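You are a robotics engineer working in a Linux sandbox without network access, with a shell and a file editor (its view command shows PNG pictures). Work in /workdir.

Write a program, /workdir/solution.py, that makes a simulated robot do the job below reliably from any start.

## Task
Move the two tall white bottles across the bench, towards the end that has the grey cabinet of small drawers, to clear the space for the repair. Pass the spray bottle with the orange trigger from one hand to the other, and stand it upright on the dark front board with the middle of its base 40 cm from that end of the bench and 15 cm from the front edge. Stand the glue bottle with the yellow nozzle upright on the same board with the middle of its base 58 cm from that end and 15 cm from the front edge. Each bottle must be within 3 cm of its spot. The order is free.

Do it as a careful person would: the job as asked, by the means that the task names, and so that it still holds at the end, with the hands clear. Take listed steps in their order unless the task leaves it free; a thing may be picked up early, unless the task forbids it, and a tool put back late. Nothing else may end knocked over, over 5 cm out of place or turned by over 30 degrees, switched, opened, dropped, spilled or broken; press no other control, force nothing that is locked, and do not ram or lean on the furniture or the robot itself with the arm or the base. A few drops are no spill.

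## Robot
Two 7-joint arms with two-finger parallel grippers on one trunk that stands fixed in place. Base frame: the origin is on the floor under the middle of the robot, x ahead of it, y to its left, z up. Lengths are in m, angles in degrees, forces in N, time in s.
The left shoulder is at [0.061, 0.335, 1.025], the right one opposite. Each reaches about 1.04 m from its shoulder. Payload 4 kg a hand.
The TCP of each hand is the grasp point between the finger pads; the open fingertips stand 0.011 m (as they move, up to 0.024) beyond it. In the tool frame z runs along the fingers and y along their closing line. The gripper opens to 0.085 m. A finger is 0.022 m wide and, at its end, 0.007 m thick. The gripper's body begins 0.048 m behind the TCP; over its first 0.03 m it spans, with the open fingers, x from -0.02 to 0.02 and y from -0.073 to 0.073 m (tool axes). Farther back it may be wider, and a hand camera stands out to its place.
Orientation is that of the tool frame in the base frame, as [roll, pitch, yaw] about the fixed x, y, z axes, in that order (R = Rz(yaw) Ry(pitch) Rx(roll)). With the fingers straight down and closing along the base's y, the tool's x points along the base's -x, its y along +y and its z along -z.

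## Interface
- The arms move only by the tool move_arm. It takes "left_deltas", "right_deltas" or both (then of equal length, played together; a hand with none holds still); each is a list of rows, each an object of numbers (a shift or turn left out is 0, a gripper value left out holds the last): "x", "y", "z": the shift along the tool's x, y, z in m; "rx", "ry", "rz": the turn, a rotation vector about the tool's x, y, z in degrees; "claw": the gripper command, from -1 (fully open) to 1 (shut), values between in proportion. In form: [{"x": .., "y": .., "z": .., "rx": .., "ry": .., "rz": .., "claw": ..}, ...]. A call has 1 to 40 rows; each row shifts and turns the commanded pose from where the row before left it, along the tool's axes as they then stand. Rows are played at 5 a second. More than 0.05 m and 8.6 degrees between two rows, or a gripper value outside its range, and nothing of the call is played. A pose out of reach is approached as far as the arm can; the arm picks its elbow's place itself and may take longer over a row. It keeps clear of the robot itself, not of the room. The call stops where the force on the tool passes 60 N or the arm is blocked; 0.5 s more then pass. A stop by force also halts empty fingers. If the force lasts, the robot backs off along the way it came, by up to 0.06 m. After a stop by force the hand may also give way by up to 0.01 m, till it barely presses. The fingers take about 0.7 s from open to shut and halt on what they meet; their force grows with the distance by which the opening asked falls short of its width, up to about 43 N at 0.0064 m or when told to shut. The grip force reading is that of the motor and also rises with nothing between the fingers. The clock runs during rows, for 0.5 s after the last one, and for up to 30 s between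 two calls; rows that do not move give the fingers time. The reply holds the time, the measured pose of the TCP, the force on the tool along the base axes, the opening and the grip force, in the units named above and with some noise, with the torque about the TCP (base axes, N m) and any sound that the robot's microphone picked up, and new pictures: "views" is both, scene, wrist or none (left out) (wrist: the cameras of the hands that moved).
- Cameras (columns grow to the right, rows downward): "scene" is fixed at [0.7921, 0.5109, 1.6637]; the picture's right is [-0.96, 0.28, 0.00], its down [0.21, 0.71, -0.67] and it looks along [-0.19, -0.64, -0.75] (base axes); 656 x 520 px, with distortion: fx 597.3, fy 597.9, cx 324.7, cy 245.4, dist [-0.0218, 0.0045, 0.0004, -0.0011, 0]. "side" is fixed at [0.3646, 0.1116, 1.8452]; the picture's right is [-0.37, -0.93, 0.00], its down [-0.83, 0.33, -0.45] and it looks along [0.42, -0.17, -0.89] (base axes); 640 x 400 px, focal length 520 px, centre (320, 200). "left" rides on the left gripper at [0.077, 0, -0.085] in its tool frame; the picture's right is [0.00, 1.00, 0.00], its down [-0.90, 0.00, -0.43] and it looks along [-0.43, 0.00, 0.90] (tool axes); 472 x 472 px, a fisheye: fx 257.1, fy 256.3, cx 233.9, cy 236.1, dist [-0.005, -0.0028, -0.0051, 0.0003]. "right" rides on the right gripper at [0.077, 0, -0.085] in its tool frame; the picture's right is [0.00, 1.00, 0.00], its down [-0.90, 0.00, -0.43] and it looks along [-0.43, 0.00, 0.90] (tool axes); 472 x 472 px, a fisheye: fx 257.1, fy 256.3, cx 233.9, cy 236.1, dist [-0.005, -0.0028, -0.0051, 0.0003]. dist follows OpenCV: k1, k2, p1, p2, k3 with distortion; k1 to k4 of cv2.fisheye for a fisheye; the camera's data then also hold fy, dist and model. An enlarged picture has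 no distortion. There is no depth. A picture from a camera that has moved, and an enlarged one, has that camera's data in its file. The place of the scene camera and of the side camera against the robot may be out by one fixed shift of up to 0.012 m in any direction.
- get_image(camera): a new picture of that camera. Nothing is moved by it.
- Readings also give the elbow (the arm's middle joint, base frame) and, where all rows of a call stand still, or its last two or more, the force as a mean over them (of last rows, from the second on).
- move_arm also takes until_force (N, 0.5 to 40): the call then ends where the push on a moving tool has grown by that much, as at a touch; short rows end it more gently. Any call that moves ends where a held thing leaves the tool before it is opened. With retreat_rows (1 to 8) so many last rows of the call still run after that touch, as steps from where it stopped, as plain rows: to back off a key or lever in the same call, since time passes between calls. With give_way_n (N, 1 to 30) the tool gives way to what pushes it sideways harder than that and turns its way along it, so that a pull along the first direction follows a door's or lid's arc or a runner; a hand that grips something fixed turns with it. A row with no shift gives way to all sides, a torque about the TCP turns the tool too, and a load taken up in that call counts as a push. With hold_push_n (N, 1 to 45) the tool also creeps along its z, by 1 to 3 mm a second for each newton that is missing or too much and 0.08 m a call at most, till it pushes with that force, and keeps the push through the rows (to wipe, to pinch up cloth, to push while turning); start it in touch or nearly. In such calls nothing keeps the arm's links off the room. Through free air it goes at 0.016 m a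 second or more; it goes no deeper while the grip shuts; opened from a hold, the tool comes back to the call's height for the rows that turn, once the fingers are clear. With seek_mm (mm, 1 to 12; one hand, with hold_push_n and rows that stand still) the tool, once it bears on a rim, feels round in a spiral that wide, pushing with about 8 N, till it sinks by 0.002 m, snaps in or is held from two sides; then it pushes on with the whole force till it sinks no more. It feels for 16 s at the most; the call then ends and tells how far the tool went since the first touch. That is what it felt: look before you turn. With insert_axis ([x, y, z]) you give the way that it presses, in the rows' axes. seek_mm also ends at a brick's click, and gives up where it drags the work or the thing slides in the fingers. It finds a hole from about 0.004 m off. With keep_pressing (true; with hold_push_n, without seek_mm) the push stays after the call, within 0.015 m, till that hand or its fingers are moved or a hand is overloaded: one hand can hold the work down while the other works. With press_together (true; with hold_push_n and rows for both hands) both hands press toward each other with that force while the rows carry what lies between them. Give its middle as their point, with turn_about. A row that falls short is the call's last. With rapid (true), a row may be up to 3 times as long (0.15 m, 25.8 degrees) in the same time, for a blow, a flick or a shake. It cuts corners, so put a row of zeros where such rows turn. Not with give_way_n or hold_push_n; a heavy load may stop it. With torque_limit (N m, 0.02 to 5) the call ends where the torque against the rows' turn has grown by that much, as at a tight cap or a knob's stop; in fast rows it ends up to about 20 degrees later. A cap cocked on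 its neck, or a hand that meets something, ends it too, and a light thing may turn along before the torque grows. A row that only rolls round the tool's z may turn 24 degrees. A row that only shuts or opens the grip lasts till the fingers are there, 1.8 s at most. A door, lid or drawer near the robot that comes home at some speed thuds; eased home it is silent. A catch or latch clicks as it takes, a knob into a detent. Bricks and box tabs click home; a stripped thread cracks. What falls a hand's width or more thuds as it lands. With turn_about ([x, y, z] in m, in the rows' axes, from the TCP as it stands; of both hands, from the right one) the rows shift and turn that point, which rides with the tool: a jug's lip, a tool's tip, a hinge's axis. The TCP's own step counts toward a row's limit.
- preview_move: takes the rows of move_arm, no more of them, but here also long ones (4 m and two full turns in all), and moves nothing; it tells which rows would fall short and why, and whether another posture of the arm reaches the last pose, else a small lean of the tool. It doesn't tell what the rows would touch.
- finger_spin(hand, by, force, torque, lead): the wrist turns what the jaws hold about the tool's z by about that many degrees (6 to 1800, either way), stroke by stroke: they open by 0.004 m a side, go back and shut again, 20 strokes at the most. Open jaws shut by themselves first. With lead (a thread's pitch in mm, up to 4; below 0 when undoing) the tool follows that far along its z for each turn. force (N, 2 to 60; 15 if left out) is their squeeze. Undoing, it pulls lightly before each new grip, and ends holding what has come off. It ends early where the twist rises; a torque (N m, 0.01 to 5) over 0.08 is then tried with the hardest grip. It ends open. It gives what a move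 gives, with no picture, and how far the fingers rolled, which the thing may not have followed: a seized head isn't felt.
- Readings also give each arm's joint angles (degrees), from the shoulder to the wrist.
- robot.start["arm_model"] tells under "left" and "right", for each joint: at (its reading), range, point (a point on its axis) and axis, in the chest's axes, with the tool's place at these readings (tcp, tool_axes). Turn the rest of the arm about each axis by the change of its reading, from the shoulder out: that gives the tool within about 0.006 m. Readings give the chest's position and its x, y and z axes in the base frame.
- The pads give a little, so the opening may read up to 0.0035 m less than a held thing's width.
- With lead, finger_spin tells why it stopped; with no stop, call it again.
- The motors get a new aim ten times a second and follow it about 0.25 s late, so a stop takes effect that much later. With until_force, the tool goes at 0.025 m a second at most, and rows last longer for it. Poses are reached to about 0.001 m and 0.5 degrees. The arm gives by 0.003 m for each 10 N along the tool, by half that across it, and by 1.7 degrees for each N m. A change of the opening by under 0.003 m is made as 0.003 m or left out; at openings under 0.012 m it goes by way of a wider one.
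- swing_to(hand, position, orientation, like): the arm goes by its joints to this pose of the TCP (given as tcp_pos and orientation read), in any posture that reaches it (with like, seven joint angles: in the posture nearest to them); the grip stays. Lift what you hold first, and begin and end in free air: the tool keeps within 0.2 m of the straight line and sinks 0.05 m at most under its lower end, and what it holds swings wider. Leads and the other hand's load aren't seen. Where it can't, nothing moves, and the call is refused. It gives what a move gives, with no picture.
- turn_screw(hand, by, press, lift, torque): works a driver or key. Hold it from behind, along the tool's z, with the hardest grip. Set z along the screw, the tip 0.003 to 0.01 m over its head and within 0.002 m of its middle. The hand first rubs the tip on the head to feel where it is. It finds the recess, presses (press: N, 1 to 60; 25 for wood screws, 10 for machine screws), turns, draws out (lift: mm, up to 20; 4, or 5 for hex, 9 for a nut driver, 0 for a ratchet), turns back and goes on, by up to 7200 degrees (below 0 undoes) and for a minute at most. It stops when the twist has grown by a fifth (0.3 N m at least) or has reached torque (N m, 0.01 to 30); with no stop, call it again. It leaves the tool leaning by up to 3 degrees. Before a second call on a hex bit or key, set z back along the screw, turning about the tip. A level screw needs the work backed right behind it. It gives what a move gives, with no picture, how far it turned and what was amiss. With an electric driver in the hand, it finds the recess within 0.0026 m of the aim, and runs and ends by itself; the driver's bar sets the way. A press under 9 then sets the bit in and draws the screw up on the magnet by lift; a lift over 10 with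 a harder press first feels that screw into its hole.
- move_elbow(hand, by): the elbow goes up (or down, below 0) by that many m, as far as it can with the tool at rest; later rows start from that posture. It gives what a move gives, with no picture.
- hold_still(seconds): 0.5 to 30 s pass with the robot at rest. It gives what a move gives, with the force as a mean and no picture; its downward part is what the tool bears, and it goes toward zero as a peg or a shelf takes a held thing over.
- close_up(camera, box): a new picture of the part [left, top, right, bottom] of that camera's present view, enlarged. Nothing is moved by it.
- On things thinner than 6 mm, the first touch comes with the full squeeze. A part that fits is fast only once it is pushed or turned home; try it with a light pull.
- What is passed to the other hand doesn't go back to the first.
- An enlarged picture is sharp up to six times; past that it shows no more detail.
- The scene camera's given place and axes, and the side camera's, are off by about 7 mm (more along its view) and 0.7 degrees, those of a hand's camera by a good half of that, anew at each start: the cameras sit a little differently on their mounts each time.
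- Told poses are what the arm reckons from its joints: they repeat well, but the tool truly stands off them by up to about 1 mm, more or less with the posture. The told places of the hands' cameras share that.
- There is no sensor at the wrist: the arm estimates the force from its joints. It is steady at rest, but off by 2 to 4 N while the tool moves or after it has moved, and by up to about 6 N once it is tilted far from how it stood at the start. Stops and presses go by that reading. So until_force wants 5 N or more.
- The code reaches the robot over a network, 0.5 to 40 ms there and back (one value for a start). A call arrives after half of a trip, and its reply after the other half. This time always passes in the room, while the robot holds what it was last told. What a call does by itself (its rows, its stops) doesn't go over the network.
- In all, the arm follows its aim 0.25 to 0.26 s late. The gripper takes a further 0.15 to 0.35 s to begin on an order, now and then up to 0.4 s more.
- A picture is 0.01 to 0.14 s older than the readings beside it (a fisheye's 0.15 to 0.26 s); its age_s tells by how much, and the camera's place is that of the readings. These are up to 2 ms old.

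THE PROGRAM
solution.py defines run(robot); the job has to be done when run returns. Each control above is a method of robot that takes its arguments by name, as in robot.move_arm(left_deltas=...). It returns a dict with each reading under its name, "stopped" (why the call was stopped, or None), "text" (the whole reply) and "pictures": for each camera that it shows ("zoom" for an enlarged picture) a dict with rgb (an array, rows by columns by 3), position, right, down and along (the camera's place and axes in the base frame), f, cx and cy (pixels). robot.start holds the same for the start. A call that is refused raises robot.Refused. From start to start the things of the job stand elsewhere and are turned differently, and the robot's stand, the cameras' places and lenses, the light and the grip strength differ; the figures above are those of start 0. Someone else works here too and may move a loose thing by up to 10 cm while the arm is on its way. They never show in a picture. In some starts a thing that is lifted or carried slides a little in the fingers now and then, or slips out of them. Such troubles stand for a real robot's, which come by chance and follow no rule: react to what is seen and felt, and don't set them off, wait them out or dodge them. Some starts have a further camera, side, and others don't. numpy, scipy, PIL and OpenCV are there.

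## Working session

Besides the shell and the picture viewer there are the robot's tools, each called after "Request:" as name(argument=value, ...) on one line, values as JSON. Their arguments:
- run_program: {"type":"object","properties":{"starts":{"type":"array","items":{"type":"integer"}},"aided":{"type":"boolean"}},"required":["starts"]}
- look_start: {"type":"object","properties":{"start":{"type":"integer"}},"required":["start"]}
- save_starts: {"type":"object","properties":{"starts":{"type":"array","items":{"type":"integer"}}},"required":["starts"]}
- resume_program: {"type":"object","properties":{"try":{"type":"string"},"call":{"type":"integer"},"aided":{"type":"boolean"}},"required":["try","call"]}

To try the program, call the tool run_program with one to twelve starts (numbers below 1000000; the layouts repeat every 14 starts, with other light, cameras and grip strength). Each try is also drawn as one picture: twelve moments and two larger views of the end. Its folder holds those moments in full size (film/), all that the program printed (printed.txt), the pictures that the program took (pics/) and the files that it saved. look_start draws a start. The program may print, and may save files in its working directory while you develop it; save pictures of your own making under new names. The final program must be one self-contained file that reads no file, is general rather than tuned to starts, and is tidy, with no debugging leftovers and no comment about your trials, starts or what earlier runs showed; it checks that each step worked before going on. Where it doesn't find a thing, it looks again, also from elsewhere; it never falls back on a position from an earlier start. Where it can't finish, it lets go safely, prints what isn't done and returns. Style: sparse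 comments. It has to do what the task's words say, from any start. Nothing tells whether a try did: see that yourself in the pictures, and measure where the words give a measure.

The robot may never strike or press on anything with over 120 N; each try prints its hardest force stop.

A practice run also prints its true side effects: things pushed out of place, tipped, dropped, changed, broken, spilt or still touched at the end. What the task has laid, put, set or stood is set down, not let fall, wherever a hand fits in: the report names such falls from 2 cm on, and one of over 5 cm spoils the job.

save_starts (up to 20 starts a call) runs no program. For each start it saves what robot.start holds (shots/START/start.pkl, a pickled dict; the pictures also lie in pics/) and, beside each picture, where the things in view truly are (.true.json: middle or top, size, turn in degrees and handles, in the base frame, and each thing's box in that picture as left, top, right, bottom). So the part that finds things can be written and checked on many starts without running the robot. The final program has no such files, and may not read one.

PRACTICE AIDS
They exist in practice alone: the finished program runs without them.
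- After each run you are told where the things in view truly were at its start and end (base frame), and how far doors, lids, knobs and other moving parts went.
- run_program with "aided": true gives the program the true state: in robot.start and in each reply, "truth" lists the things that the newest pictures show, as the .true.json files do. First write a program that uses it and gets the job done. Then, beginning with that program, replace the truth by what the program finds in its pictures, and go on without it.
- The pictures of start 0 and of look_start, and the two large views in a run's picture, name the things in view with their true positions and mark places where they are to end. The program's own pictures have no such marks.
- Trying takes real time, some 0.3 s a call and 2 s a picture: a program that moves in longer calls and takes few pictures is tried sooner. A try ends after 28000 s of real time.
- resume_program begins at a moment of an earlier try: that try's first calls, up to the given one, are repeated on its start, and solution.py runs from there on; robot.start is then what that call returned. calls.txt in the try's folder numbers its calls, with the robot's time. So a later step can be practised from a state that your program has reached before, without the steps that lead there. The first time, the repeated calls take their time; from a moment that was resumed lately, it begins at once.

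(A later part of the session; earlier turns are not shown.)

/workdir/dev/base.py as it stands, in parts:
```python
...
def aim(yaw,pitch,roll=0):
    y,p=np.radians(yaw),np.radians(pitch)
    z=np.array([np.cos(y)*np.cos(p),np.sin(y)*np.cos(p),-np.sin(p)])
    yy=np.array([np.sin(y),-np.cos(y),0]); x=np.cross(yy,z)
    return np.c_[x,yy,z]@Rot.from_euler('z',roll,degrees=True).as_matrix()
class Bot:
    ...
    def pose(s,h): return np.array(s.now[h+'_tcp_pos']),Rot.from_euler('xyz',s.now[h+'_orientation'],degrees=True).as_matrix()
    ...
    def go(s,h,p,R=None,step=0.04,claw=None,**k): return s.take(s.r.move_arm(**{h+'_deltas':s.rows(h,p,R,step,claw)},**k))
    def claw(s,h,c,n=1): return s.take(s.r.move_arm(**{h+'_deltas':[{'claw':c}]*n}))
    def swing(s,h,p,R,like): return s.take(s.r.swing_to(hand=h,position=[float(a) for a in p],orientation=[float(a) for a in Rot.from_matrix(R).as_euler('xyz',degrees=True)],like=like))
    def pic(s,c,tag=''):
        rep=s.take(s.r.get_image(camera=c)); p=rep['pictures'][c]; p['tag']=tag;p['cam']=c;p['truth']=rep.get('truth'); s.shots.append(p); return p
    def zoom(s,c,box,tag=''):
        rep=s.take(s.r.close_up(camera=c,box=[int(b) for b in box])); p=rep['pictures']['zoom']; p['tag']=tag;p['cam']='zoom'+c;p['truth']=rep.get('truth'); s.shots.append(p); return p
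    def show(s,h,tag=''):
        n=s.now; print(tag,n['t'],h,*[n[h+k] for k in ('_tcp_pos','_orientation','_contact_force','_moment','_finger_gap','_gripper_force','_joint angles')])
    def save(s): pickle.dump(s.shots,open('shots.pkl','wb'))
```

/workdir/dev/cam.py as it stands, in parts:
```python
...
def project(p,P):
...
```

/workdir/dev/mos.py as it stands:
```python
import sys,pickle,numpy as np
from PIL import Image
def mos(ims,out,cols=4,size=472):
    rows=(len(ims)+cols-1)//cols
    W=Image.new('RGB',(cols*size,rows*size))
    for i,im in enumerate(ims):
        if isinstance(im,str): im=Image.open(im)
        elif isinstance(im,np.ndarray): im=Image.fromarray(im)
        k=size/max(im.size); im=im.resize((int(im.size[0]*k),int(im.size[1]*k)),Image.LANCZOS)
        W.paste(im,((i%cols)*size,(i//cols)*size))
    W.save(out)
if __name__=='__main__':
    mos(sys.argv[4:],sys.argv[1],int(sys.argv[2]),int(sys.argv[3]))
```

Request:
run_program(starts=[0,3,10], aided=true)

```text
start 0: the program ran to its end; ended at 83 s after 64 calls; force stops 0; side effects: none; picture: runs/004_start0/film.png
truly, at the start (base frame, m): spray bottle middle [0.831, -0.32, 0.985], turned -90.0 degrees; bench front board top [0.78, -0.39, 0.85], turned -90.0 degrees; glue bottle middle [0.792, -0.18, 0.937], turned 43.0 degrees; spray bottle trigger middle [0.831, -0.283, 1.075], turned to -0.0 degrees (shut 0.0, open 20.0)
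truly, at the end (base frame, m): spray bottle middle [0.791, 0.228, 0.985], turned -31.0 degrees; bench front board top [0.78, -0.39, 0.85], turned -90.0 degrees; glue bottle middle [0.789, 0.051, 0.937], turned 26.0 degrees; spray bottle trigger middle [0.759, 0.246, 1.075], turned to -0.0 degrees (shut 0.0, open 20.0)
truly, parts that move: spray bottle trigger turns from 0 (shut) to 20 (open) degrees: -0 at the start, -0 to -0 on the way, -0 at the end; left stick yoke turns from -28 (shut) to 28 (open) degrees: 0.4 at the start, 0.4 to 0.4 on the way, 0.4 at the end; left control stick turns from 0 (shut) to 28 (open) degrees: 0 at the start, 0 to 0 on the way, 0 at the end; right stick yoke turns from -28 (shut) to 28 (open) degrees: 0.4 at the start, 0.4 to 0.4 on the way, 0.4 at the end; right control stick turns from 0 (shut) to 28 (open) degrees: 0 at the start, 0 to 0 on the way, 0 at the end; red toggle switch turns from -14 (shut) to 14 (open) degrees: 14 at the start, 14 to 14 on the way, 14 at the end; yellow toggle switch turns from -14 (shut) to 14 (open) degrees: 14 at the start, 14 to 14 on the way, 14 at the end; aerial tip slides from 0 (shut) to 145 (open) mm: -0 at the start, -0 to -0 on the way, -0 at the end
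32] glue bottle [0.792, -0.18, 0.937] 43.0 0 [0.85, 1.025] []
app 66.8 right [0.6905, -0.2738, 0.9833] [179.7, -65.3, 43.5] [1.2, -0.6, -1.1] [0.05, 0.0, 0.11] 0.0848 0.0 [119.8, -61.0, 108.4, 106.7, -14.5, 6.3, 82.5]
      elbow [0.2529, -0.64, 1.234] glue bottle [0.792, -0.18, 0.937] 43.0 0 [0.85, 1.025] []
app 68.2 right [0.7374, -0.2308, 0.9554] [-179.8, -64.5, 43.0] [3.4, 0.1, 0.0] [-0.18, 0.17, 0.17] 0.0848 0.0 [130.3, -63.9, 113.0, 100.0, -14.0, 3.5, 81.2]
      elbow [0.3131, -0.6069, 1.2151] glue bottle [0.792, -0.18, 0.937] 43.0 0 [0.85, 1.025] []
app 69.6 right [0.7903, -0.1822, 0.9211] [180.0, -65.1, 43.0] [2.5, -0.9, 0.4] [0.03, 0.26, 0.22] 0.0848 0.0 [140.5, -69.6, 116.0, 91.0, -12.6, 1.0, 81.0]
      elbow [0.3721, -0.568, 1.177] glue bottle [0.792, -0.18, 0.937] 43.0 0 [0.85, 1.025] []
closed 71.6 right [0.7898, -0.1818, 0.9219] [-179.8, -65.1, 42.4] [3.3, -0.7, 0.0] [0.15, 0.04, 0.21] 0.0397 40.4 [140.6, -69.4, 116.0, 91.5, -12.7, 0.3, 80.7]
      elbow [0.372, -0.5681, 1.1778] glue bottle [0.792, -0.18, 0.938] 43.0 0 [0.85, 1.025] []
lift 72.7 right [0.7906, -0.1822, 0.946] [-179.6, -65.1, 42.7] [1.8, -1.3, -2.4] [0.04, 0.1, 0.24] 0.0397 40.5 [140.6, -66.1, 116.5, 90.5, -13.7, 3.2, 78.8]
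      elbow [0.365, -0.561, 1.2001] glue bottle [0.793, -0.18, 0.962] 44.0 0 [0.874, 1.05] []
over 75.2 right [0.7867, 0.0481, 0.9457] [178.9, -65.1, 25.9] [2.1, 0.6, -3.7] [0.04, 0.09, 0.01] 0.0397 40.9 [175.5, -66.6, 117.1, 87.9, -38.4, -42.8, 81.7]
      elbow [0.4439, -0.346, 1.1972] glue bottle [0.789, 0.049, 0.962] 26.0 1 [0.874, 1.049] []
STOPPED stopped in row 8 (right hand): the force on the tool changed by as much as was asked; the commanded pose now lies on the row's line, as far along as the tool got
down 77.7 right [0.7874, 0.0496, 0.9217] [179.9, -65.1, 25.1] [1.3, -0.5, 0.4] [0.18, 0.25, 0.01] 0.0397 40.7 [175.6, -69.5, 117.3, 88.0, -34.6, -43.5, 79.7]
      elbow [0.452, -0.346, 1.178] glue bottle [0.79, 0.051, 0.938] 26.0 0 [0.85, 1.025] []
open 79.2 right [0.787, 0.0492, 0.9217] [-179.4, -64.9, 24.5] [1.6, 0.1, 0.6] [0.02, -0.03, -0.07] 0.0853 0.0 [175.4, -69.4, 117.3, 88.0, -35.0, -43.2, 79.8]
      elbow [0.4521, -0.347, 1.1781] glue bottle [0.789, 0.051, 0.937] 26.0 0 [0.85, 1.025] []
back 80.8 right [0.6883, 0.0024, 0.972] [-179.4, -65.0, 24.5] [2.1, -0.8, -0.2] [0.05, 0.07, 0.09] 0.0853 0.1 [167.2, -58.9, 111.8, 110.1, -36.4, -52.7, 71.9]
      elbow [0.4111, -0.395, 1.2469] glue bottle [0.789, 0.051, 0.937] 26.0 0 [0.85, 1.025] []

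start 3: the program ran to its end; ended at 79 s after 64 calls; force stops 0; side effects: none; picture: runs/004_start3/film.png
truly, at the start (base frame, m): spray bottle middle [0.726, -0.196, 0.985], turned -90.0 degrees; bench front board top [0.73, -0.34, 0.85], turned -90.0 degrees; glue bottle middle [0.76, -0.086, 0.937], turned 148.0 degrees; spray bottle trigger middle [0.726, -0.159, 1.075], turned to -0.0 degrees (shut 0.0, open 20.0)
truly, at the end (base frame, m): spray bottle middle [0.75, 0.274, 0.985], turned -31.0 degrees; bench front board top [0.73, -0.34, 0.85], turned -90.0 degrees; glue bottle middle [0.688, 0.061, 0.938], turned 86.0 degrees; spray bottle trigger middle [0.719, 0.292, 1.075], turned to -0.0 degrees (shut 0.0, open 20.0)
truly, parts that move: spray bottle trigger turns from 0 (shut) to 20 (open) degrees: -0 at the start, -0 to -0 on the way, -0 at the end; left stick yoke turns from -28 (shut) to 28 (open) degrees: 0.4 at the start, 0.4 to 0.4 on the way, 0.4 at the end; right stick yoke turns from -28 (shut) to 28 (open) degrees: 0.4 at the start, 0.4 to 0.4 on the way, 0.4 at the end; left control stick turns from 0 (shut) to 28 (open) degrees: 0 at the start, 0 to 0 on the way, 0 at the end; right control stick turns from 0 (shut) to 28 (open) degrees: 0 at the start, 0 to 0 on the way, 0 at the end; yellow toggle switch turns from -14 (shut) to 14 (open) degrees: 14 at the start, 14 to 14 on the way, 14 at the end; aerial tip slides from 0 (shut) to 145 (open) mm: -0 at the start, -0 to -0 on the way, -0 at the end; red toggle switch turns from -14 (shut) to 14 (open) degrees: 14 at the start, 14 to 14 on the way, 14 at the end
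, -54.9, 10.1] [0.5, -1.0, -0.1] [0.14, 0.03, 0.13] 0.0851 0.2 [6.7, -13.9, -11.9, 113.6, 11.3, 26.1, -17.2]
      elbow [-0.0411, -0.347, 1.433] glue bottle [0.76, -0.086, 0.937] 148.0 0 [0.85, 1.025] []
app 63.9 right [0.686, -0.2034, 0.9844] [-179.8, -65.1, 57.9] [-1.2, 0.2, 2.7] [-0.28, 0.21, -0.05] 0.0851 0.0 [127.2, -64.4, 107.8, 97.5, -5.0, 20.8, 78.5]
      elbow [0.2991, -0.6219, 1.2121] glue bottle [0.76, -0.086, 0.937] 148.0 0 [0.85, 1.025] []
app 65.2 right [0.7211, -0.1499, 0.9547] [-179.7, -65.1, 57.8] [-0.5, 0.7, 3.7] [-0.56, 0.15, 0.13] 0.0851 0.2 [136.6, -67.8, 111.0, 92.9, -3.7, 16.2, 77.5]
      elbow [0.3511, -0.5861, 1.1889] glue bottle [0.76, -0.086, 0.937] 148.0 0 [0.85, 1.025] []
app 66.5 right [0.7593, -0.0888, 0.9215] [179.2, -65.1, 58.5] [-0.9, 0.3, 1.4] [-0.48, 0.09, -0.01] 0.0851 0.0 [146.9, -71.9, 114.1, 85.9, -2.2, 12.2, 76.4]
      elbow [0.401, -0.535, 1.1609] glue bottle [0.76, -0.086, 0.937] 148.0 0 [0.85, 1.025] []
closed 69.1 right [0.759, -0.0882, 0.9222] [179.0, -64.9, 58.7] [-1.9, -0.7, 4.4] [-0.33, 0.12, -0.04] 0.0627 27.1 [147.0, -71.7, 114.3, 85.9, -2.2, 12.3, 76.2]
      elbow [0.4009, -0.534, 1.1621] glue bottle [0.76, -0.084, 0.938] 149.0 0 [0.85, 1.025] []
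lift 70.2 right [0.7587, -0.0881, 0.9458] [-179.7, -64.9, 57.5] [-0.1, 1.1, 0.5] [-0.39, 0.19, -0.08] 0.0627 27.5 [147.0, -68.9, 114.1, 85.3, -3.1, 14.2, 74.0]
      elbow [0.3948, -0.531, 1.1821] glue bottle [0.76, -0.084, 0.961] 149.0 1 [0.873, 1.049] []
over 72.7 right [0.7381, 0.0882, 0.9538] [179.8, -65.3, 27.2] [0.6, -2.4, 11.3] [-0.19, 0.45, 0.31] 0.0605 19.3 [175.3, -77.4, 98.0, 92.8, -36.3, -58.6, 95.3]
      elbow [0.4692, -0.3509, 1.123] glue bottle [0.711, 0.077, 0.94] 136.0 8 [0.848, 1.032] []
down 73.6 right [0.7386, 0.0882, 0.9535] [-179.8, -64.9, 26.7] [1.3, -2.2, 14.6] [-0.23, 0.58, 0.32] 0.0605 19.8 [175.2, -83.2, 90.2, 92.5, -34.8, -63.4, 102.9]
      elbow [0.4771, -0.3528, 1.081] glue bottle [0.711, 0.078, 0.94] 136.0 8 [0.848, 1.032] []
open 75.1 right [0.7388, 0.0876, 0.9535] [-179.7, -64.7, 26.8] [-1.3, -2.7, 1.0] [0.17, 0.14, 0.24] 0.0851 0.1 [175.1, -83.0, 90.4, 92.4, -35.2, -63.1, 102.9]
      elbow [0.476, -0.354, 1.083] glue bottle [0.714, 0.072, 0.939] 136.0 5 [0.849, 1.028] []
back 76.6 right [0.6376, 0.0537, 0.9595] [-179.7, -65.2, 24.5] [0.1, -1.5, 2.8] [-0.05, 0.46, 0.43] 0.0851 0.1 [173.5, -81.1, 88.8, 113.2, -33.3, -81.5, 91.1]
      elbow [0.4729, -0.3651, 1.0959] glue bottle [0.688, 0.061, 0.938] 86.0 0 [0.85, 1.025] []

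start 10: the program ran to its end; ended at 86 s after 64 calls; force stops 0; side effects: none; picture: runs/004_start10/film.png
truly, at the start (base frame, m): spray bottle middle [0.853, -0.423, 0.985], turned -90.0 degrees; bench front board top [0.78, -0.39, 0.85], turned -90.0 degrees; glue bottle middle [0.865, -0.209, 0.937], turned -71.0 degrees
truly, at the end (base frame, m): spray bottle middle [0.801, 0.224, 0.985], turned -30.0 degrees; bench front board top [0.78, -0.39, 0.85], turned -90.0 degrees; glue bottle middle [0.791, 0.049, 0.937], turned -66.0 degrees; spray bottle trigger middle [0.769, 0.242, 1.075], turned to -0.0 degrees (shut 0.0, open 20.0)
truly, parts that move: spray bottle trigger turns from 0 (shut) to 20 (open) degrees: -0 at the start, -0 to -0 on the way, -0 at the end; left stick yoke turns from -28 (shut) to 28 (open) degrees: 0.4 at the start, 0.4 to 0.4 on the way, 0.4 at the end; left control stick turns from 0 (shut) to 28 (open) degrees: 0 at the start, 0 to 0 on the way, 0 at the end; right stick yoke turns from -28 (shut) to 28 (open) degrees: 0.4 at the start, 0.4 to 0.4 on the way, 0.4 at the end; right control stick turns from 0 (shut) to 28 (open) degrees: 0 at the start, 0 to 0 on the way, 0 at the end; yellow toggle switch turns from -14 (shut) to 14 (open) degrees: 14 at the start, 14 to 14 on the way, 14 at the end; aerial tip slides from 0 (shut) to 145 (open) mm: -0 at the start, -0 to -0 on the way, -0 at the end
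, 10.0] [0.9, 2.1, -1.2] [-0.45, -0.04, -0.41] 0.0853 0.0 [3.0, -14.1, -15.1, 113.7, 10.0, 25.8, -16.4]
      elbow [-0.0441, -0.341, 1.4318] glue bottle [0.865, -0.209, 0.937] -71.0 0 [0.85, 1.025] []
app 67.2 right [0.7339, -0.2524, 0.9839] [179.8, -64.8, 19.6] [1.4, 0.1, -2.1] [-0.24, -0.24, -0.06] 0.0853 0.1 [-38.4, 49.0, -57.3, 110.8, -15.9, -26.5, 54.9]
      elbow [0.3012, -0.5321, 1.3049] glue bottle [0.865, -0.209, 0.937] -71.0 0 [0.85, 1.025] []
app 68.7 right [0.7938, -0.2338, 0.955] [179.8, -64.8, 19.1] [-1.3, 2.0, 0.4] [-0.44, -0.2, -0.57] 0.0853 0.0 [-30.0, 54.8, -51.7, 100.2, -16.2, -25.1, 55.9]
      elbow [0.351, -0.5071, 1.2711] glue bottle [0.865, -0.209, 0.937] -71.0 0 [0.85, 1.025] []
app 70.3 right [0.8631, -0.2105, 0.9217] [-179.4, -65.1, 18.4] [1.2, 2.1, -2.1] [-0.37, -0.31, -0.3] 0.0853 0.0 [-22.3, 62.5, -47.9, 85.6, -17.8, -20.9, 59.2]
      elbow [0.401, -0.4771, 1.2229] glue bottle [0.865, -0.209, 0.937] -71.0 0 [0.85, 1.025] []
closed 72.0 right [0.8625, -0.2097, 0.9226] [-179.4, -65.1, 18.4] [1.6, 1.9, -1.5] [-0.45, -0.17, -0.32] 0.0633 19.7 [-22.3, 62.4, -47.9, 85.7, -17.8, -20.9, 59.1]
      elbow [0.3999, -0.4771, 1.224] glue bottle [0.866, -0.21, 0.938] -72.0 0 [0.85, 1.025] []
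lift 73.1 right [0.8624, -0.2101, 0.9454] [179.8, -65.2, 19.2] [0.6, 1.7, -3.8] [-0.33, -0.25, -0.33] 0.0633 19.2 [-21.6, 59.2, -46.4, 85.5, -19.9, -18.9, 58.7]
      elbow [0.3909, -0.469, 1.244] glue bottle [0.865, -0.21, 0.96] -72.0 0 [0.873, 1.048] []
over 75.9 right [0.7879, 0.0481, 0.9465] [-179.9, -65.0, 24.6] [0.8, 3.4, -2.6] [-0.6, 0.04, -0.39] 0.0633 19.2 [7.3, 56.7, -39.8, 85.0, -37.6, -31.9, 60.9]
      elbow [0.4069, -0.293, 1.2591] glue bottle [0.791, 0.048, 0.961] -66.0 0 [0.874, 1.049] []
down 78.1 right [0.7876, 0.0495, 0.9226] [-179.5, -65.2, 24.8] [1.2, 1.5, 4.0] [-0.36, 0.02, -0.28] 0.0633 19.6 [6.1, 60.1, -41.9, 85.4, -33.0, -34.0, 59.5]
      elbow [0.421, -0.2981, 1.2381] glue bottle [0.791, 0.049, 0.938] -66.0 0 [0.85, 1.025] []
open 80.0 right [0.7876, 0.0495, 0.9226] [-179.5, -65.2, 24.8] [2.3, 1.9, 0.2] [-0.44, -0.01, -0.27] 0.0853 0.1 [6.1, 60.1, -41.8, 85.4, -32.9, -34.0, 59.3]
      elbow [0.421, -0.2981, 1.2381] glue bottle [0.791, 0.049, 0.937] -66.0 0 [0.85, 1.025] []
back 81.6 right [0.6884, 0.0018, 0.9668] [-180.0, -64.8, 25.2] [1.7, 2.8, -0.4] [-0.32, -0.05, -0.5] 0.0853 0.1 [-0.4, 47.8, -46.7, 107.5, -32.4, -42.2, 52.4]
      elbow [0.3692, -0.34, 1.311] glue bottle [0.791, 0.049, 0.937] -66.0 0 [0.85, 1.025] []
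```

```bash
cd /workdir; head -46 runs/004_start3/printed.txt | sed 's/spray bottle//'; grep -A1 -E "^(closed|alone)" runs/004_start10/printed.txt runs/004_start0/printed.txt -h| sed 's/spray bottle//'
```

```text
look 15.7 left [0.5503, 0.5007, 1.2498] [-180.0, -19.9, -0.1] [-0.1, -0.4, 0.4] [-0.03, 0.19, 0.09] 0.0851 0.1 [-32.2, 18.5, -14.4, 50.3, -2.0, 92.9, 19.1]
      elbow [0.1689, 0.4051, 1.424]  [0.726, -0.196, 0.985] -90.0 0 [0.85, 1.12] []
corner 17.2 left [0.5901, 0.61, 1.1212] [-180.0, -19.9, -0.2] [1.6, -1.8, 0.8] [0.29, 0.41, 0.06] 0.0851 0.1 [-40.2, 28.3, -12.6, 59.4, -4.1, 75.6, 30.7]
      elbow [0.208, 0.4618, 1.3959]  [0.726, -0.196, 0.985] -90.0 0 [0.85, 1.12] []
watch 20.1 left [0.5516, 0.1982, 1.1989] [-179.5, -60.2, -45.0] [1.5, -0.5, 1.0] [0.15, 0.41, -0.04] 0.0851 0.0 [-44.8, 1.9, -34.7, 105.6, -64.1, 50.9, 88.7]
      elbow [0.063, 0.3421, 1.4449]  [0.726, -0.196, 0.985] -90.0 0 [0.85, 1.12] []
app 23.0 right [0.6251, -0.3151, 1.0774] [-179.6, -77.8, 49.7] [-0.2, -0.1, 2.0] [-0.13, 0.15, 0.12] 0.0851 0.0 [103.5, -68.2, 92.7, 108.7, -9.5, 19.8, 83.2]
      elbow [0.163, -0.705, 1.1871]  [0.726, -0.196, 0.985] -90.0 0 [0.85, 1.12] []
app 24.4 right [0.676, -0.2569, 1.0619] [-179.6, -77.9, 49.8] [-1.0, 0.7, 2.0] [-0.28, 0.11, 0.0] 0.0851 0.2 [115.1, -69.7, 95.5, 105.2, -8.5, 12.5, 82.5]
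      elbow [0.237, -0.6801, 1.1769]  [0.726, -0.196, 0.985] -90.0 0 [0.85, 1.12] []
app 25.9 right [0.7266, -0.1961, 1.0454] [-179.2, -78.4, 49.1] [-2.1, 0.4, 3.4] [-0.31, 0.44, 0.06] 0.0851 0.1 [126.5, -72.1, 98.2, 99.9, -7.4, 6.2, 82.0]
      elbow [0.3069, -0.6429, 1.1598]  [0.726, -0.196, 0.985] -90.0 0 [0.85, 1.12] []
closed 27.6 right [0.7255, -0.1965, 1.045] [179.3, -78.4, 50.4] [0.1, -1.0, 2.8] [-0.2, 0.3, 0.08] 0.0296 28.2 [126.4, -72.2, 98.1, 100.1, -7.2, 5.9, 82.2]
      elbow [0.307, -0.643, 1.159]  [0.724, -0.194, 0.985] -92.0 0 [0.85, 1.12] []
lift 28.7 right [0.7263, -0.1948, 1.0709] [-179.3, -77.7, 49.2] [-0.4, 0.4, -5.2] [-0.22, 0.2, -0.04] 0.0296 27.5 [126.6, -67.9, 98.1, 98.5, -8.8, 8.4, 79.3]
      elbow [0.3009, -0.6341, 1.189]  [0.724, -0.193, 1.011] -92.0 1 [0.875, 1.146] []
lane 29.8 right [0.6642, -0.2167, 1.0695] [-179.2, -78.2, 49.4] [0.3, -0.4, -5.5] [-0.21, 0.26, 0.34] 0.0296 27.7 [117.7, -68.5, 94.1, 109.6, -7.7, 5.6, 79.4]
      elbow [0.251, -0.669, 1.1851]  [0.662, -0.214, 1.009] -91.0 0 [0.874, 1.144] []
lane2 32.6 right [0.6663, 0.0435, 1.0688] [178.5, -78.0, 51.3] [-0.5, 0.2, -5.6] [-0.19, 0.14, 0.16] 0.0296 27.7 [153.9, -64.2, 99.3, 108.2, -17.4, -26.5, 78.6]
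      elbow [0.4031, -0.4839, 1.213]  [0.662, 0.043, 1.008] -88.0 4 [0.869, 1.147] []
meet 34.1 right [0.6998, 0.0749, 1.07] [-178.4, -78.0, 73.3] [-0.6, 0.6, -4.8] [-0.43, 0.04, 0.06] 0.0296 27.8 [157.9, -71.0, 102.1, 77.8, -7.5, 22.7, 79.7]
      elbow [0.432, -0.4669, 1.1679]  [0.696, 0.073, 1.009] -63.0 4 [0.87, 1.148] []
app 36.8 left [0.6247, 0.2114, 0.9749] [179.8, -77.8, -62.8] [0.6, -0.2, 0.8] [0.36, 0.39, -0.1] 0.0851 0.1 [-51.1, 60.7, -52.5, 104.3, -64.6, 37.8, 141.6]
      elbow [0.282, 0.619, 1.235]  [0.696, 0.073, 1.009] -63.0 4 [0.871, 1.148] []
app 38.8 left [0.6569, 0.1496, 0.9603] [179.7, -77.9, -62.7] [0.6, 0.6, 0.4] [0.31, 0.52, -0.13] 0.0851 0.1 [-43.3, 65.4, -55.5, 101.2, -70.1, 29.9, 146.1]
      elbow [0.3308, 0.597, 1.205]  [0.696, 0.073, 1.009] -63.0 4 [0.871, 1.148] []
app 40.2 left [0.6882, 0.0883, 0.9455] [-179.4, -78.3, -63.7] [0.8, 0.8, -1.4] [-0.04, 0.26, -0.16] 0.0851 0.2 [-35.4, 70.7, -58.3, 96.1, -74.6, 23.6, 150.8]
      elbow [0.377, 0.5661, 1.169]  [0.696, 0.073, 1.01] -63.0 4 [0.871, 1.148] []
closed 42.0 left [0.6871, 0.0896, 0.9454] [176.4, -78.3, -59.2] [-1.2, 0.8, -0.9] [-0.14, 0.62, -0.04] 0.056 26.4 [-35.7, 70.8, -58.6, 96.5, -75.2, 23.3, 150.8]
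      elbow [0.3759, 0.5679, 1.1681]  [0.698, 0.072, 1.01] -63.0 4 [0.871, 1.148] []
closed 42.0 right [0.7008, 0.0739, 1.0704] [176.0, -78.3, 78.7] [1.8, 0.3, -3.8] [-0.58, -0.44, -0.02] 0.0296 28.1 [157.7, -71.4, 101.7, 78.1, -7.1, 22.2, 80.7]
      elbow [0.432, -0.468, 1.165]  [0.698, 0.072, 1.01] -63.0 4 [0.871, 1.148] []
alone 43.5 left [0.6873, 0.0889, 0.9438] [-180.0, -78.0, -63.0] [0.5, -0.2, -0.9] [0.42, 0.47, 0.02] 0.056 25.7 [-35.4, 70.6, -58.3, 96.3, -74.7, 23.4, 150.8]
      elbow [0.377, 0.5661, 1.1689]  [0.697, 0.073, 1.008] -64.0 5 [0.869, 1.148] []
back 45.1 right [0.669, -0.0392, 1.0953] [-179.5, -77.9, 74.5] [-1.9, 1.7, 2.8] [-0.48, 0.22, -0.1] 0.0851 0.1 [142.2, -67.8, 98.4, 86.4, -9.4, 29.4, 81.3]
      elbow [0.374, -0.5571, 1.189]  [0.697, 0.073, 1.009] -64.0 5 [0.869, 1.148] []
over 47.5 left [0.7248, 0.2892, 0.9503] [178.9, -77.7, -29.2] [0.3, -1.1, -7.0] [0.21, 0.52, 0.11] 0.056 25.4 [-30.2, 49.9, -21.4, 111.9, -128.6, 52.4, 174.8]
      elbow [0.334, 0.496, 1.298]  [0.741, 0.28, 1.015] -32.0 4 [0.875, 1.154] []
down 49.6 left [0.7248, 0.2892, 0.9234] [-178.4, -78.7, -31.3] [0.5, 0.9, -2.3] [0.17, 0.52, -0.2] 0.056 25.6 [-25.1, 52.9, -14.1, 112.2, -130.7, 59.9, 176.0]
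      elbow [0.3609, 0.4769, 1.28]  [0.74, 0.28, 0.988] -31.0 5 [0.848, 1.127] []
open 51.3 left [0.7251, 0.2892, 0.9236] [-178.8, -78.5, -30.9] [0.3, 1.1, 1.9] [0.12, 0.38, -0.27] 0.0851 0.0 [-25.1, 52.8, -14.1, 112.2, -130.7, 59.7, 175.7]
      elbow [0.3599, 0.477, 1.2801]  [0.751, 0.272, 0.985] -31.0 1 [0.85, 1.121] []
back 53.0 left [0.6218, 0.3481, 0.9487] [178.8, -78.4, -28.8] [0.4, 1.8, 2.0] [0.17, 0.45, -0.31] 0.0851 0.1 [-30.4, 45.1, -1.1, 126.5, -118.5, 73.6, 172.6]
      elbow [0.314, 0.4859, 1.3221]  [0.75, 0.274, 0.985] -31.0 0 [0.85, 1.12] []
watch 56.1 left [0.5521, 0.2982, 1.199] [-180.0, -59.7, -34.9] [0.8, -0.4, 0.8] [0.06, 0.49, -0.03] 0.0851 0.2 [-27.5, -0.2, -3.4, 107.0, -64.3, 55.2, 90.0]
      elbow [0.0562, 0.334, 1.4459]  [0.75, 0.274, 0.985] -31.0 0 [0.85, 1.12] []
closed 27.7 right [0.8531, -0.4233, 1.0456] [179.8, -77.9, 49.9] [3.2, 1.8, -0.9] [-0.05, -0.29, -0.3] 0.0295 20.3 [133.6, -73.5, 120.7, 44.8, -24.4, 57.4, 92.1]
      elbow [0.3481, -0.6111, 1.1501]  [0.853, -0.423, 0.985] -90.0 0 [0.85, 1.12] []
--
closed 44.0 left [0.7393, 0.0593, 0.9454] [179.9, -78.4, -64.7] [2.8, 0.0, 0.7] [0.11, -0.11, -0.87] 0.0568 19.7 [-21.8, 65.4, -40.5, 83.2, -78.4, 38.5, 141.9]
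      elbow [0.411, 0.4779, 1.2038]  [0.75, 0.044, 1.009] -65.0 5 [0.87, 1.149] []
closed 44.0 right [0.7512, 0.0491, 1.0706] [177.1, -78.4, 77.8] [3.1, 1.2, -9.8] [0.06, -0.62, -0.2] 0.0295 19.4 [160.0, -72.2, 105.4, 65.3, -10.4, 33.2, 83.6]
      elbow [0.4389, -0.454, 1.1587]  [0.75, 0.044, 1.009] -65.0 5 [0.87, 1.149] []
alone 46.3 left [0.7405, 0.0597, 0.944] [179.9, -78.0, -64.8] [5.2, 0.2, -2.0] [0.19, 0.01, -0.77] 0.056 18.3 [-21.5, 65.3, -40.1, 82.8, -77.9, 38.5, 141.2]
      elbow [0.411, 0.476, 1.2041]  [0.748, 0.044, 1.008] -66.0 5 [0.869, 1.147] []
--
closed 72.0 right [0.8625, -0.2097, 0.9226] [-179.4, -65.1, 18.4] [1.6, 1.9, -1.5] [-0.45, -0.17, -0.32] 0.0633 19.7 [-22.3, 62.4, -47.9, 85.7, -17.8, -20.9, 59.1]
      elbow [0.3999, -0.4771, 1.224] glue bottle [0.866, -0.21, 0.938] -72.0 0 [0.85, 1.025] []
--
closed 28.8 right [0.8312, -0.3197, 1.0455] [178.1, -77.9, 52.0] [1.8, -2.8, 3.2] [-0.15, 0.33, 0.39] 0.0297 42.5 [131.1, -73.0, 108.3, 66.3, -15.1, 36.7, 89.4]
      elbow [0.3339, -0.6229, 1.1542]  [0.831, -0.318, 0.985] -90.0 0 [0.85, 1.121] []
--
closed 43.8 left [0.7406, 0.0672, 0.9489] [179.4, -78.0, -64.1] [0.8, -2.1, -2.4] [-0.61, -0.23, 0.03] 0.0564 42.4 [-23.8, 66.0, -43.6, 82.9, -74.0, 36.4, 139.0]
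      elbow [0.407, 0.491, 1.1999]  [0.748, 0.051, 1.009] -65.0 1 [0.873, 1.145] []
closed 43.8 right [0.7497, 0.0501, 1.0698] [179.5, -77.8, 75.2] [2.7, -2.6, -8.8] [0.2, 0.33, 0.58] 0.0297 43.0 [160.8, -69.2, 111.3, 65.6, -20.1, 34.0, 88.8]
      elbow [0.4342, -0.4451, 1.18]  [0.748, 0.051, 1.009] -65.0 1 [0.873, 1.145] []
alone 45.6 left [0.7404, 0.0669, 0.947] [179.3, -77.7, -64.1] [0.5, -2.2, -4.2] [-0.2, 0.0, 0.17] 0.0564 42.2 [-23.7, 66.0, -43.4, 82.9, -73.9, 36.3, 138.8]
      elbow [0.4069, 0.4901, 1.1999]  [0.748, 0.051, 1.007] -65.0 1 [0.872, 1.143] []
--
closed 71.6 right [0.7898, -0.1818, 0.9219] [-179.8, -65.1, 42.4] [3.3, -0.7, 0.0] [0.15, 0.04, 0.21] 0.0397 40.4 [140.6, -69.4, 116.0, 91.5, -12.7, 0.3, 80.7]
      elbow [0.372, -0.5681, 1.1778] glue bottle [0.792, -0.18, 0.938] 43.0 0 [0.85, 1.025] []
```

View /workdir/runs/004_start3/film.png

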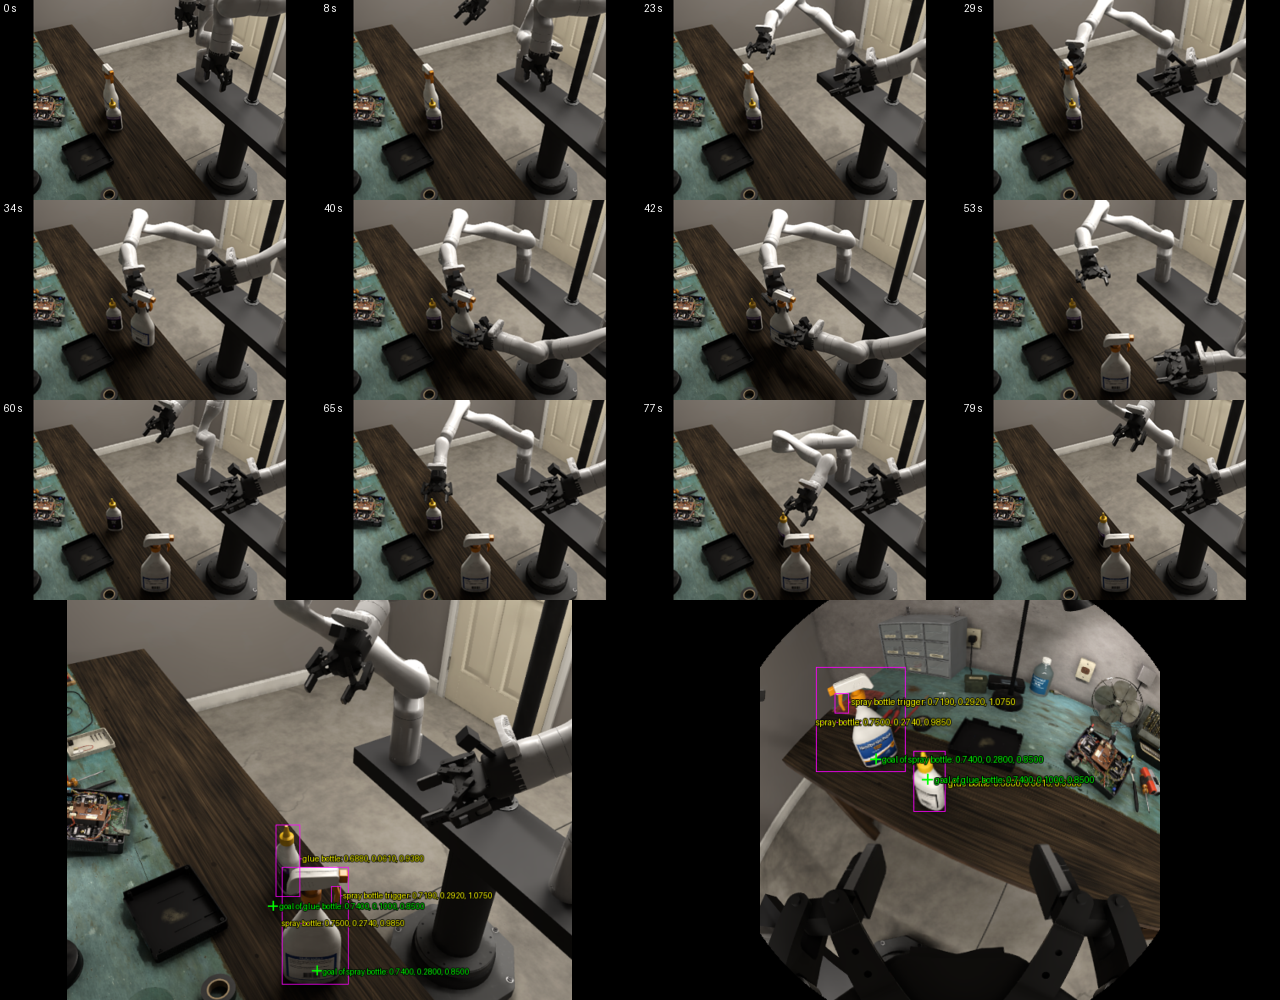

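```bash
cd /workdir; cat runs/004_start3/calls.txt | cut -c1-150 | tail -16; python3 -c "
import sys; sys.path.insert(0,'dev')
from mos import *
S=pickle.load(open('runs/004_start3/shots.pkl','rb'))
print([(i,s['cam'],s['tag']) for i,s in enumerate(S)])
mos([S[i]['rgb'] for i in (0,2,3,4,5,7,8,10,12,14,15,17,18,22,24,25,26,27)],'pics/a.png',6,330)
"
```

```text
49 65.2 s move_arm
50 65.2 s get_image
51 66.5 s move_arm
52 66.5 s get_image
53 69.1 s move_arm
54 70.2 s move_arm
55 70.2 s get_image
56 72.7 s move_arm
57 72.7 s get_image
58 73.6 s move_arm
59 75.1 s move_arm
60 76.6 s move_arm
61 76.6 s get_image
62 78.7 s move_arm
63 78.7 s get_image
64 78.7 s get_image
[(0, 'left', 'corner0'), (1, 'right', 'survey'), (2, 'left', 'corner1'), (3, 'left', 'survey'), (4, 'right', 'spray16'), (5, 'right', 'spray8'), (6, 'right', 'spray0'), (7, 'right', 'held'), (8, 'left', 'held'), (9, 'left', 'meet'), (10, 'right', 'meet'), (11, 'scene', 'meet'), (12, 'left', 'take14'), (13, 'left', 'take7'), (14, 'left', 'take0'), (15, 'scene', 'both'), (16, 'side', 'both'), (17, 'right', 'passed'), (18, 'left', 'passed'), (19, 'left', 'placed'), (20, 'right', 'survey'), (21, 'left', 'survey'), (22, 'right', 'glue15'), (23, 'right', 'glue8'), (24, 'right', 'glue0'), (25, 'right', 'gheld'), (26, 'left', 'gheld'), (27, 'right', 'gplaced'), (28, 'right', 'end'), (29, 'left', 'end')]
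```

View /workdir/pics/a.png

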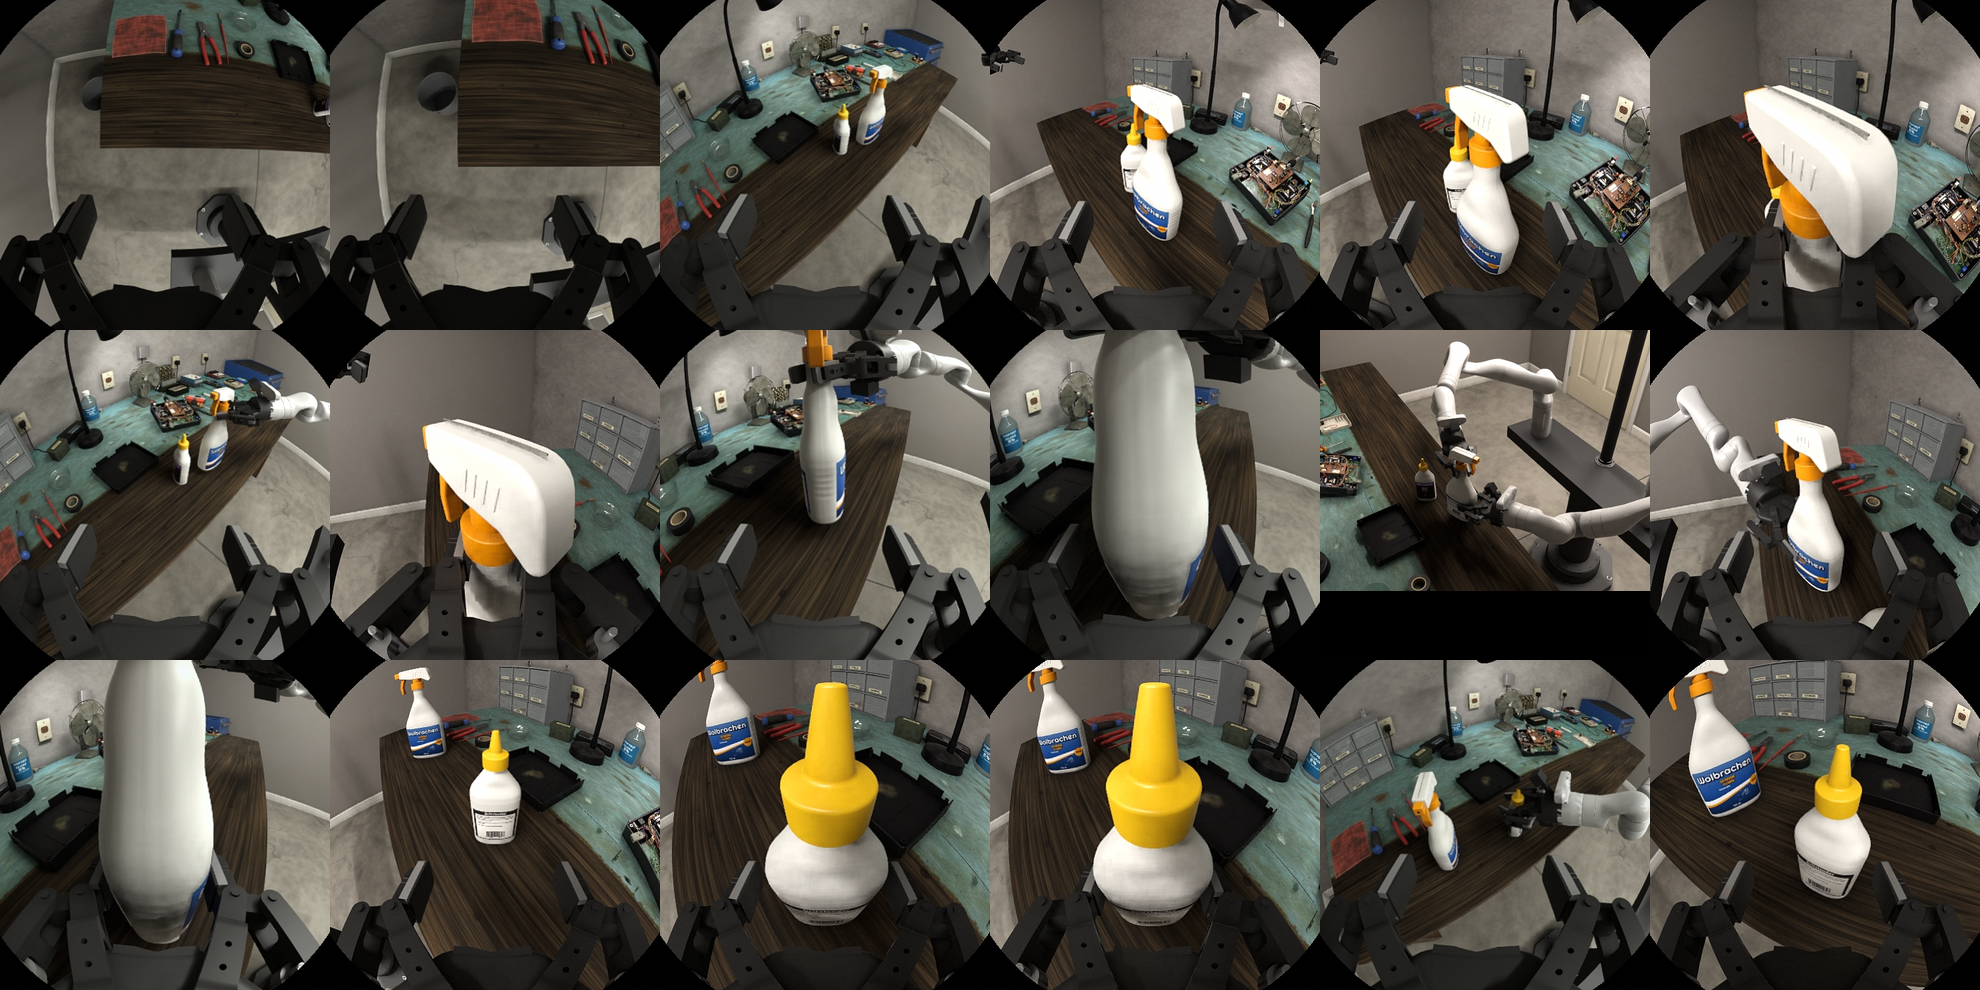

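```bash
cd /workdir; cat dev/cam.py dev/base.py > solution.py; cat >> solution.py <<'EOF'
def run(robot):
    b=Bot(robot)
    try:
        b.swing('right',[0.62,-0.15,1.25],aim(0,0),[-30,40,-50,120,0,-40,40]); b.show('right')
        b.swing('left',[0.5,0.2,1.21],aim(-90,-20),[-60,60,-60,100,100,-20,-30]); b.show('left')
        b.pic('left'); b.zoom('left',[76,76,396,396]); b.shots[-1]['hand']=b.pose('right')
        b.go('right',[0.62,-0.15,1.25],aim(0,0,90)); b.show('right')
        b.zoom('left',[76,76,396,396]); b.shots[-1]['hand']=b.pose('right')
        b.claw('right',0.3); b.show('right')
        b.zoom('left',[76,76,396,396]); b.shots[-1]['hand']=b.pose('right')
    finally: b.save()
EOF
```

```text
(no output)
```

Request:
run_program(starts=[10], aided=true)

```text
start 10: the program crashed; ended at 9 s after 2 calls; force stops 0; side effects: none; picture: runs/005_start10/film.png
truly, at the start (base frame, m): spray bottle middle [0.853, -0.423, 0.985], turned -90.0 degrees; bench front board top [0.78, -0.39, 0.85], turned -90.0 degrees; glue bottle middle [0.865, -0.209, 0.937], turned -71.0 degrees
truly, at the end (base frame, m): spray bottle middle [0.853, -0.423, 0.985], turned -90.0 degrees; bench front board top [0.78, -0.39, 0.85], turned -90.0 degrees; glue bottle middle [0.865, -0.209, 0.937], turned -71.0 degrees; spray bottle trigger middle [0.853, -0.386, 1.075], turned to -0.0 degrees (shut 0.0, open 20.0)
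truly, parts that move: spray bottle trigger turns from 0 (shut) to 20 (open) degrees: -0 at the start, -0 to -0 on the way, -0 at the end
 9.3 right [0.6203, -0.1494, 1.2497] [111.1, -90.0, 68.8] [0.1, 2.5, 0.0] [-0.54, -0.01, -0.73] 0.0853 0.1 [21.3, 8.9, -16.2, 119.0, -50.0, -52.1, 39.3]
Traceback (most recent call last):
  File "solution.py", line 78, in run
    b.swing('left',[0.5,0.2,1.21],aim(-90,-20),[-60,60,-60,100,100,-20,-30]); b.show('left')
    ~~~~~~~^^^^^^^^^^^^^^^^^^^^^^^^^^^^^^^^^^^^^^^^^^^^^^^^^^^^^^^^^^^^^^^^^
  File "solution.py", line 66, in swing
    def swing(s,h,p,R,like): return s.take(s.r.swing_to(hand=h,position=[float(a) for a in p],orientation=[float(a) for a in Rot.from_matrix(R).as_euler('xyz',degrees=True)],like=like))
                                           ~~~~~~~~~~~~^^^^^^^^^^^^^^^^^^^^^^^^^^^^^^^^^^^^^^^^^^^^^^^^^^^^^^^^^^^^^^^^^^^^^^^^^^^^^^^^^^^^^^^^^^^^^^^^^^^^^^^^^^^^^^^^^^^^^^^^^^^^^^^^^
Refused: it found no way there; nothing moved
```

```bash
cd /workdir; cat dev/cam.py dev/base.py > solution.py; cat >> solution.py <<'EOF'
def run(robot):
    b=Bot(robot)
    try:
        b.swing('right',[0.62,-0.15,1.25],aim(0,1),[-30,40,-50,120,0,-40,40]); b.show('right')
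        b.swing('left',[0.55,0.5,1.25],aim(0,70),[-15,10,0,70,0,70,0]); b.show('left')
        b.go('left',[0.5,0.2,1.21],aim(-90,-20)); b.show('left')
        b.pic('left'); b.zoom('left',[96,76,376,356]); b.shots[-1]['hand']=b.pose('right')
        b.go('right',[0.62,-0.15,1.25],aim(0,0,90)); b.show('right')
        b.zoom('left',[96,76,376,356]); b.shots[-1]['hand']=b.pose('right')
        b.claw('right',0.3); b.show('right')
        b.zoom('left',[96,76,376,356]); b.shots[-1]['hand']=b.pose('right')
    finally: b.save()
EOF
```

```text
(no output)
```

Request:
run_program(starts=[10], aided=true)

```text
start 10: the program ran to its end; ended at 25 s after 9 calls; force stops 0; side effects: none; picture: runs/006_start10/film.png
truly, at the start (base frame, m): spray bottle middle [0.853, -0.423, 0.985], turned -90.0 degrees; bench front board top [0.78, -0.39, 0.85], turned -90.0 degrees; glue bottle middle [0.865, -0.209, 0.937], turned -71.0 degrees
truly, at the end (base frame, m): spray bottle middle [0.853, -0.423, 0.985], turned -90.0 degrees; bench front board top [0.78, -0.39, 0.85], turned -90.0 degrees; glue bottle middle [0.865, -0.209, 0.937], turned -71.0 degrees; spray bottle trigger middle [0.853, -0.386, 1.075], turned to -0.0 degrees (shut 0.0, open 20.0)
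truly, parts that move: spray bottle trigger turns from 0 (shut) to 20 (open) degrees: -0 at the start, -0 to -0 on the way, -0 at the end
 9.3 right [0.6201, -0.15, 1.2501] [-167.1, -89.1, -12.7] [-0.2, 2.5, -0.6] [-0.6, -0.11, -0.74] 0.0853 0.1 [21.7, 8.2, -15.3, 118.5, -51.2, -50.2, 40.3]
 16.3 left [0.5498, 0.5005, 1.2503] [-179.9, -20.2, -0.1] [0.7, 1.8, 0.6] [-0.24, 0.0, -0.03] 0.0853 0.0 [-32.0, 18.1, -13.7, 50.8, -2.5, 92.4, 19.2]
 19.9 left [0.5008, 0.1997, 1.2102] [0.8, -69.7, 89.3] [7.5, -0.7, 0.5] [0.14, -0.6, -1.04] 0.0853 0.1 [-45.2, 47.8, -40.6, 100.0, -74.2, 93.2, 133.8]
 22.9 right [0.6201, -0.15, 1.2499] [-89.9, -0.2, -90.1] [2.1, 2.7, -1.6] [-0.64, -0.17, -0.71] 0.0853 0.1 [16.0, 9.4, -22.2, 118.9, -50.2, -53.2, -49.5]
 24.5 right [0.62, -0.1499, 1.2499] [-89.9, -0.2, -90.1] [2.2, 3.0, -1.5] [-0.59, -0.12, -0.74] 0.0295 0.1 [16.0, 9.4, -22.2, 118.9, -50.3, -53.2, -49.4]
```

```bash
cd /workdir; cat > dev/rect2.py <<'EOF'
import sys; sys.path.insert(0,'dev')
from cam import *
import pickle
S=pickle.load(open('runs/006_start10/shots.pkl','rb'))
def rect(p,ax,k=2200):
    o,R=p['hand']
    u=np.arange(-0.24,0.04,1/k); v=np.arange(0.13,-0.13,-1/k)
    P=o+u[None,:,None]*R[:,2]+v[:,None,None]*R[:,ax]
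    m=project(p,P).astype(np.float32)
    im=cv2.remap(p['rgb'],m[...,0],m[...,1],cv2.INTER_CUBIC)
    im=(255*(im/255)**0.6).astype(np.uint8)
    for z in np.arange(-0.12,0.13,0.02):
        r=int(round((0.13-z)*k)); im[r,::3]=(255,0,0); cv2.putText(im,str(int(round(z*1000))),(0,r),0,0.4,(0,255,0))
    for x in np.arange(-0.22,0.039,0.02):
        c=int(round((x+0.24)*k)); im[::3,c]=(255,0,0); cv2.putText(im,str(int(round(x*1000))),(c-10,12),0,0.4,(0,255,0))
    return im
cv2.imwrite('pics/a.png',np.hstack([rect(S[1],0),rect(S[2],1),rect(S[3],1)])[...,::-1])
EOF
python3 dev/rect2.py
```

```text
(no output)
```

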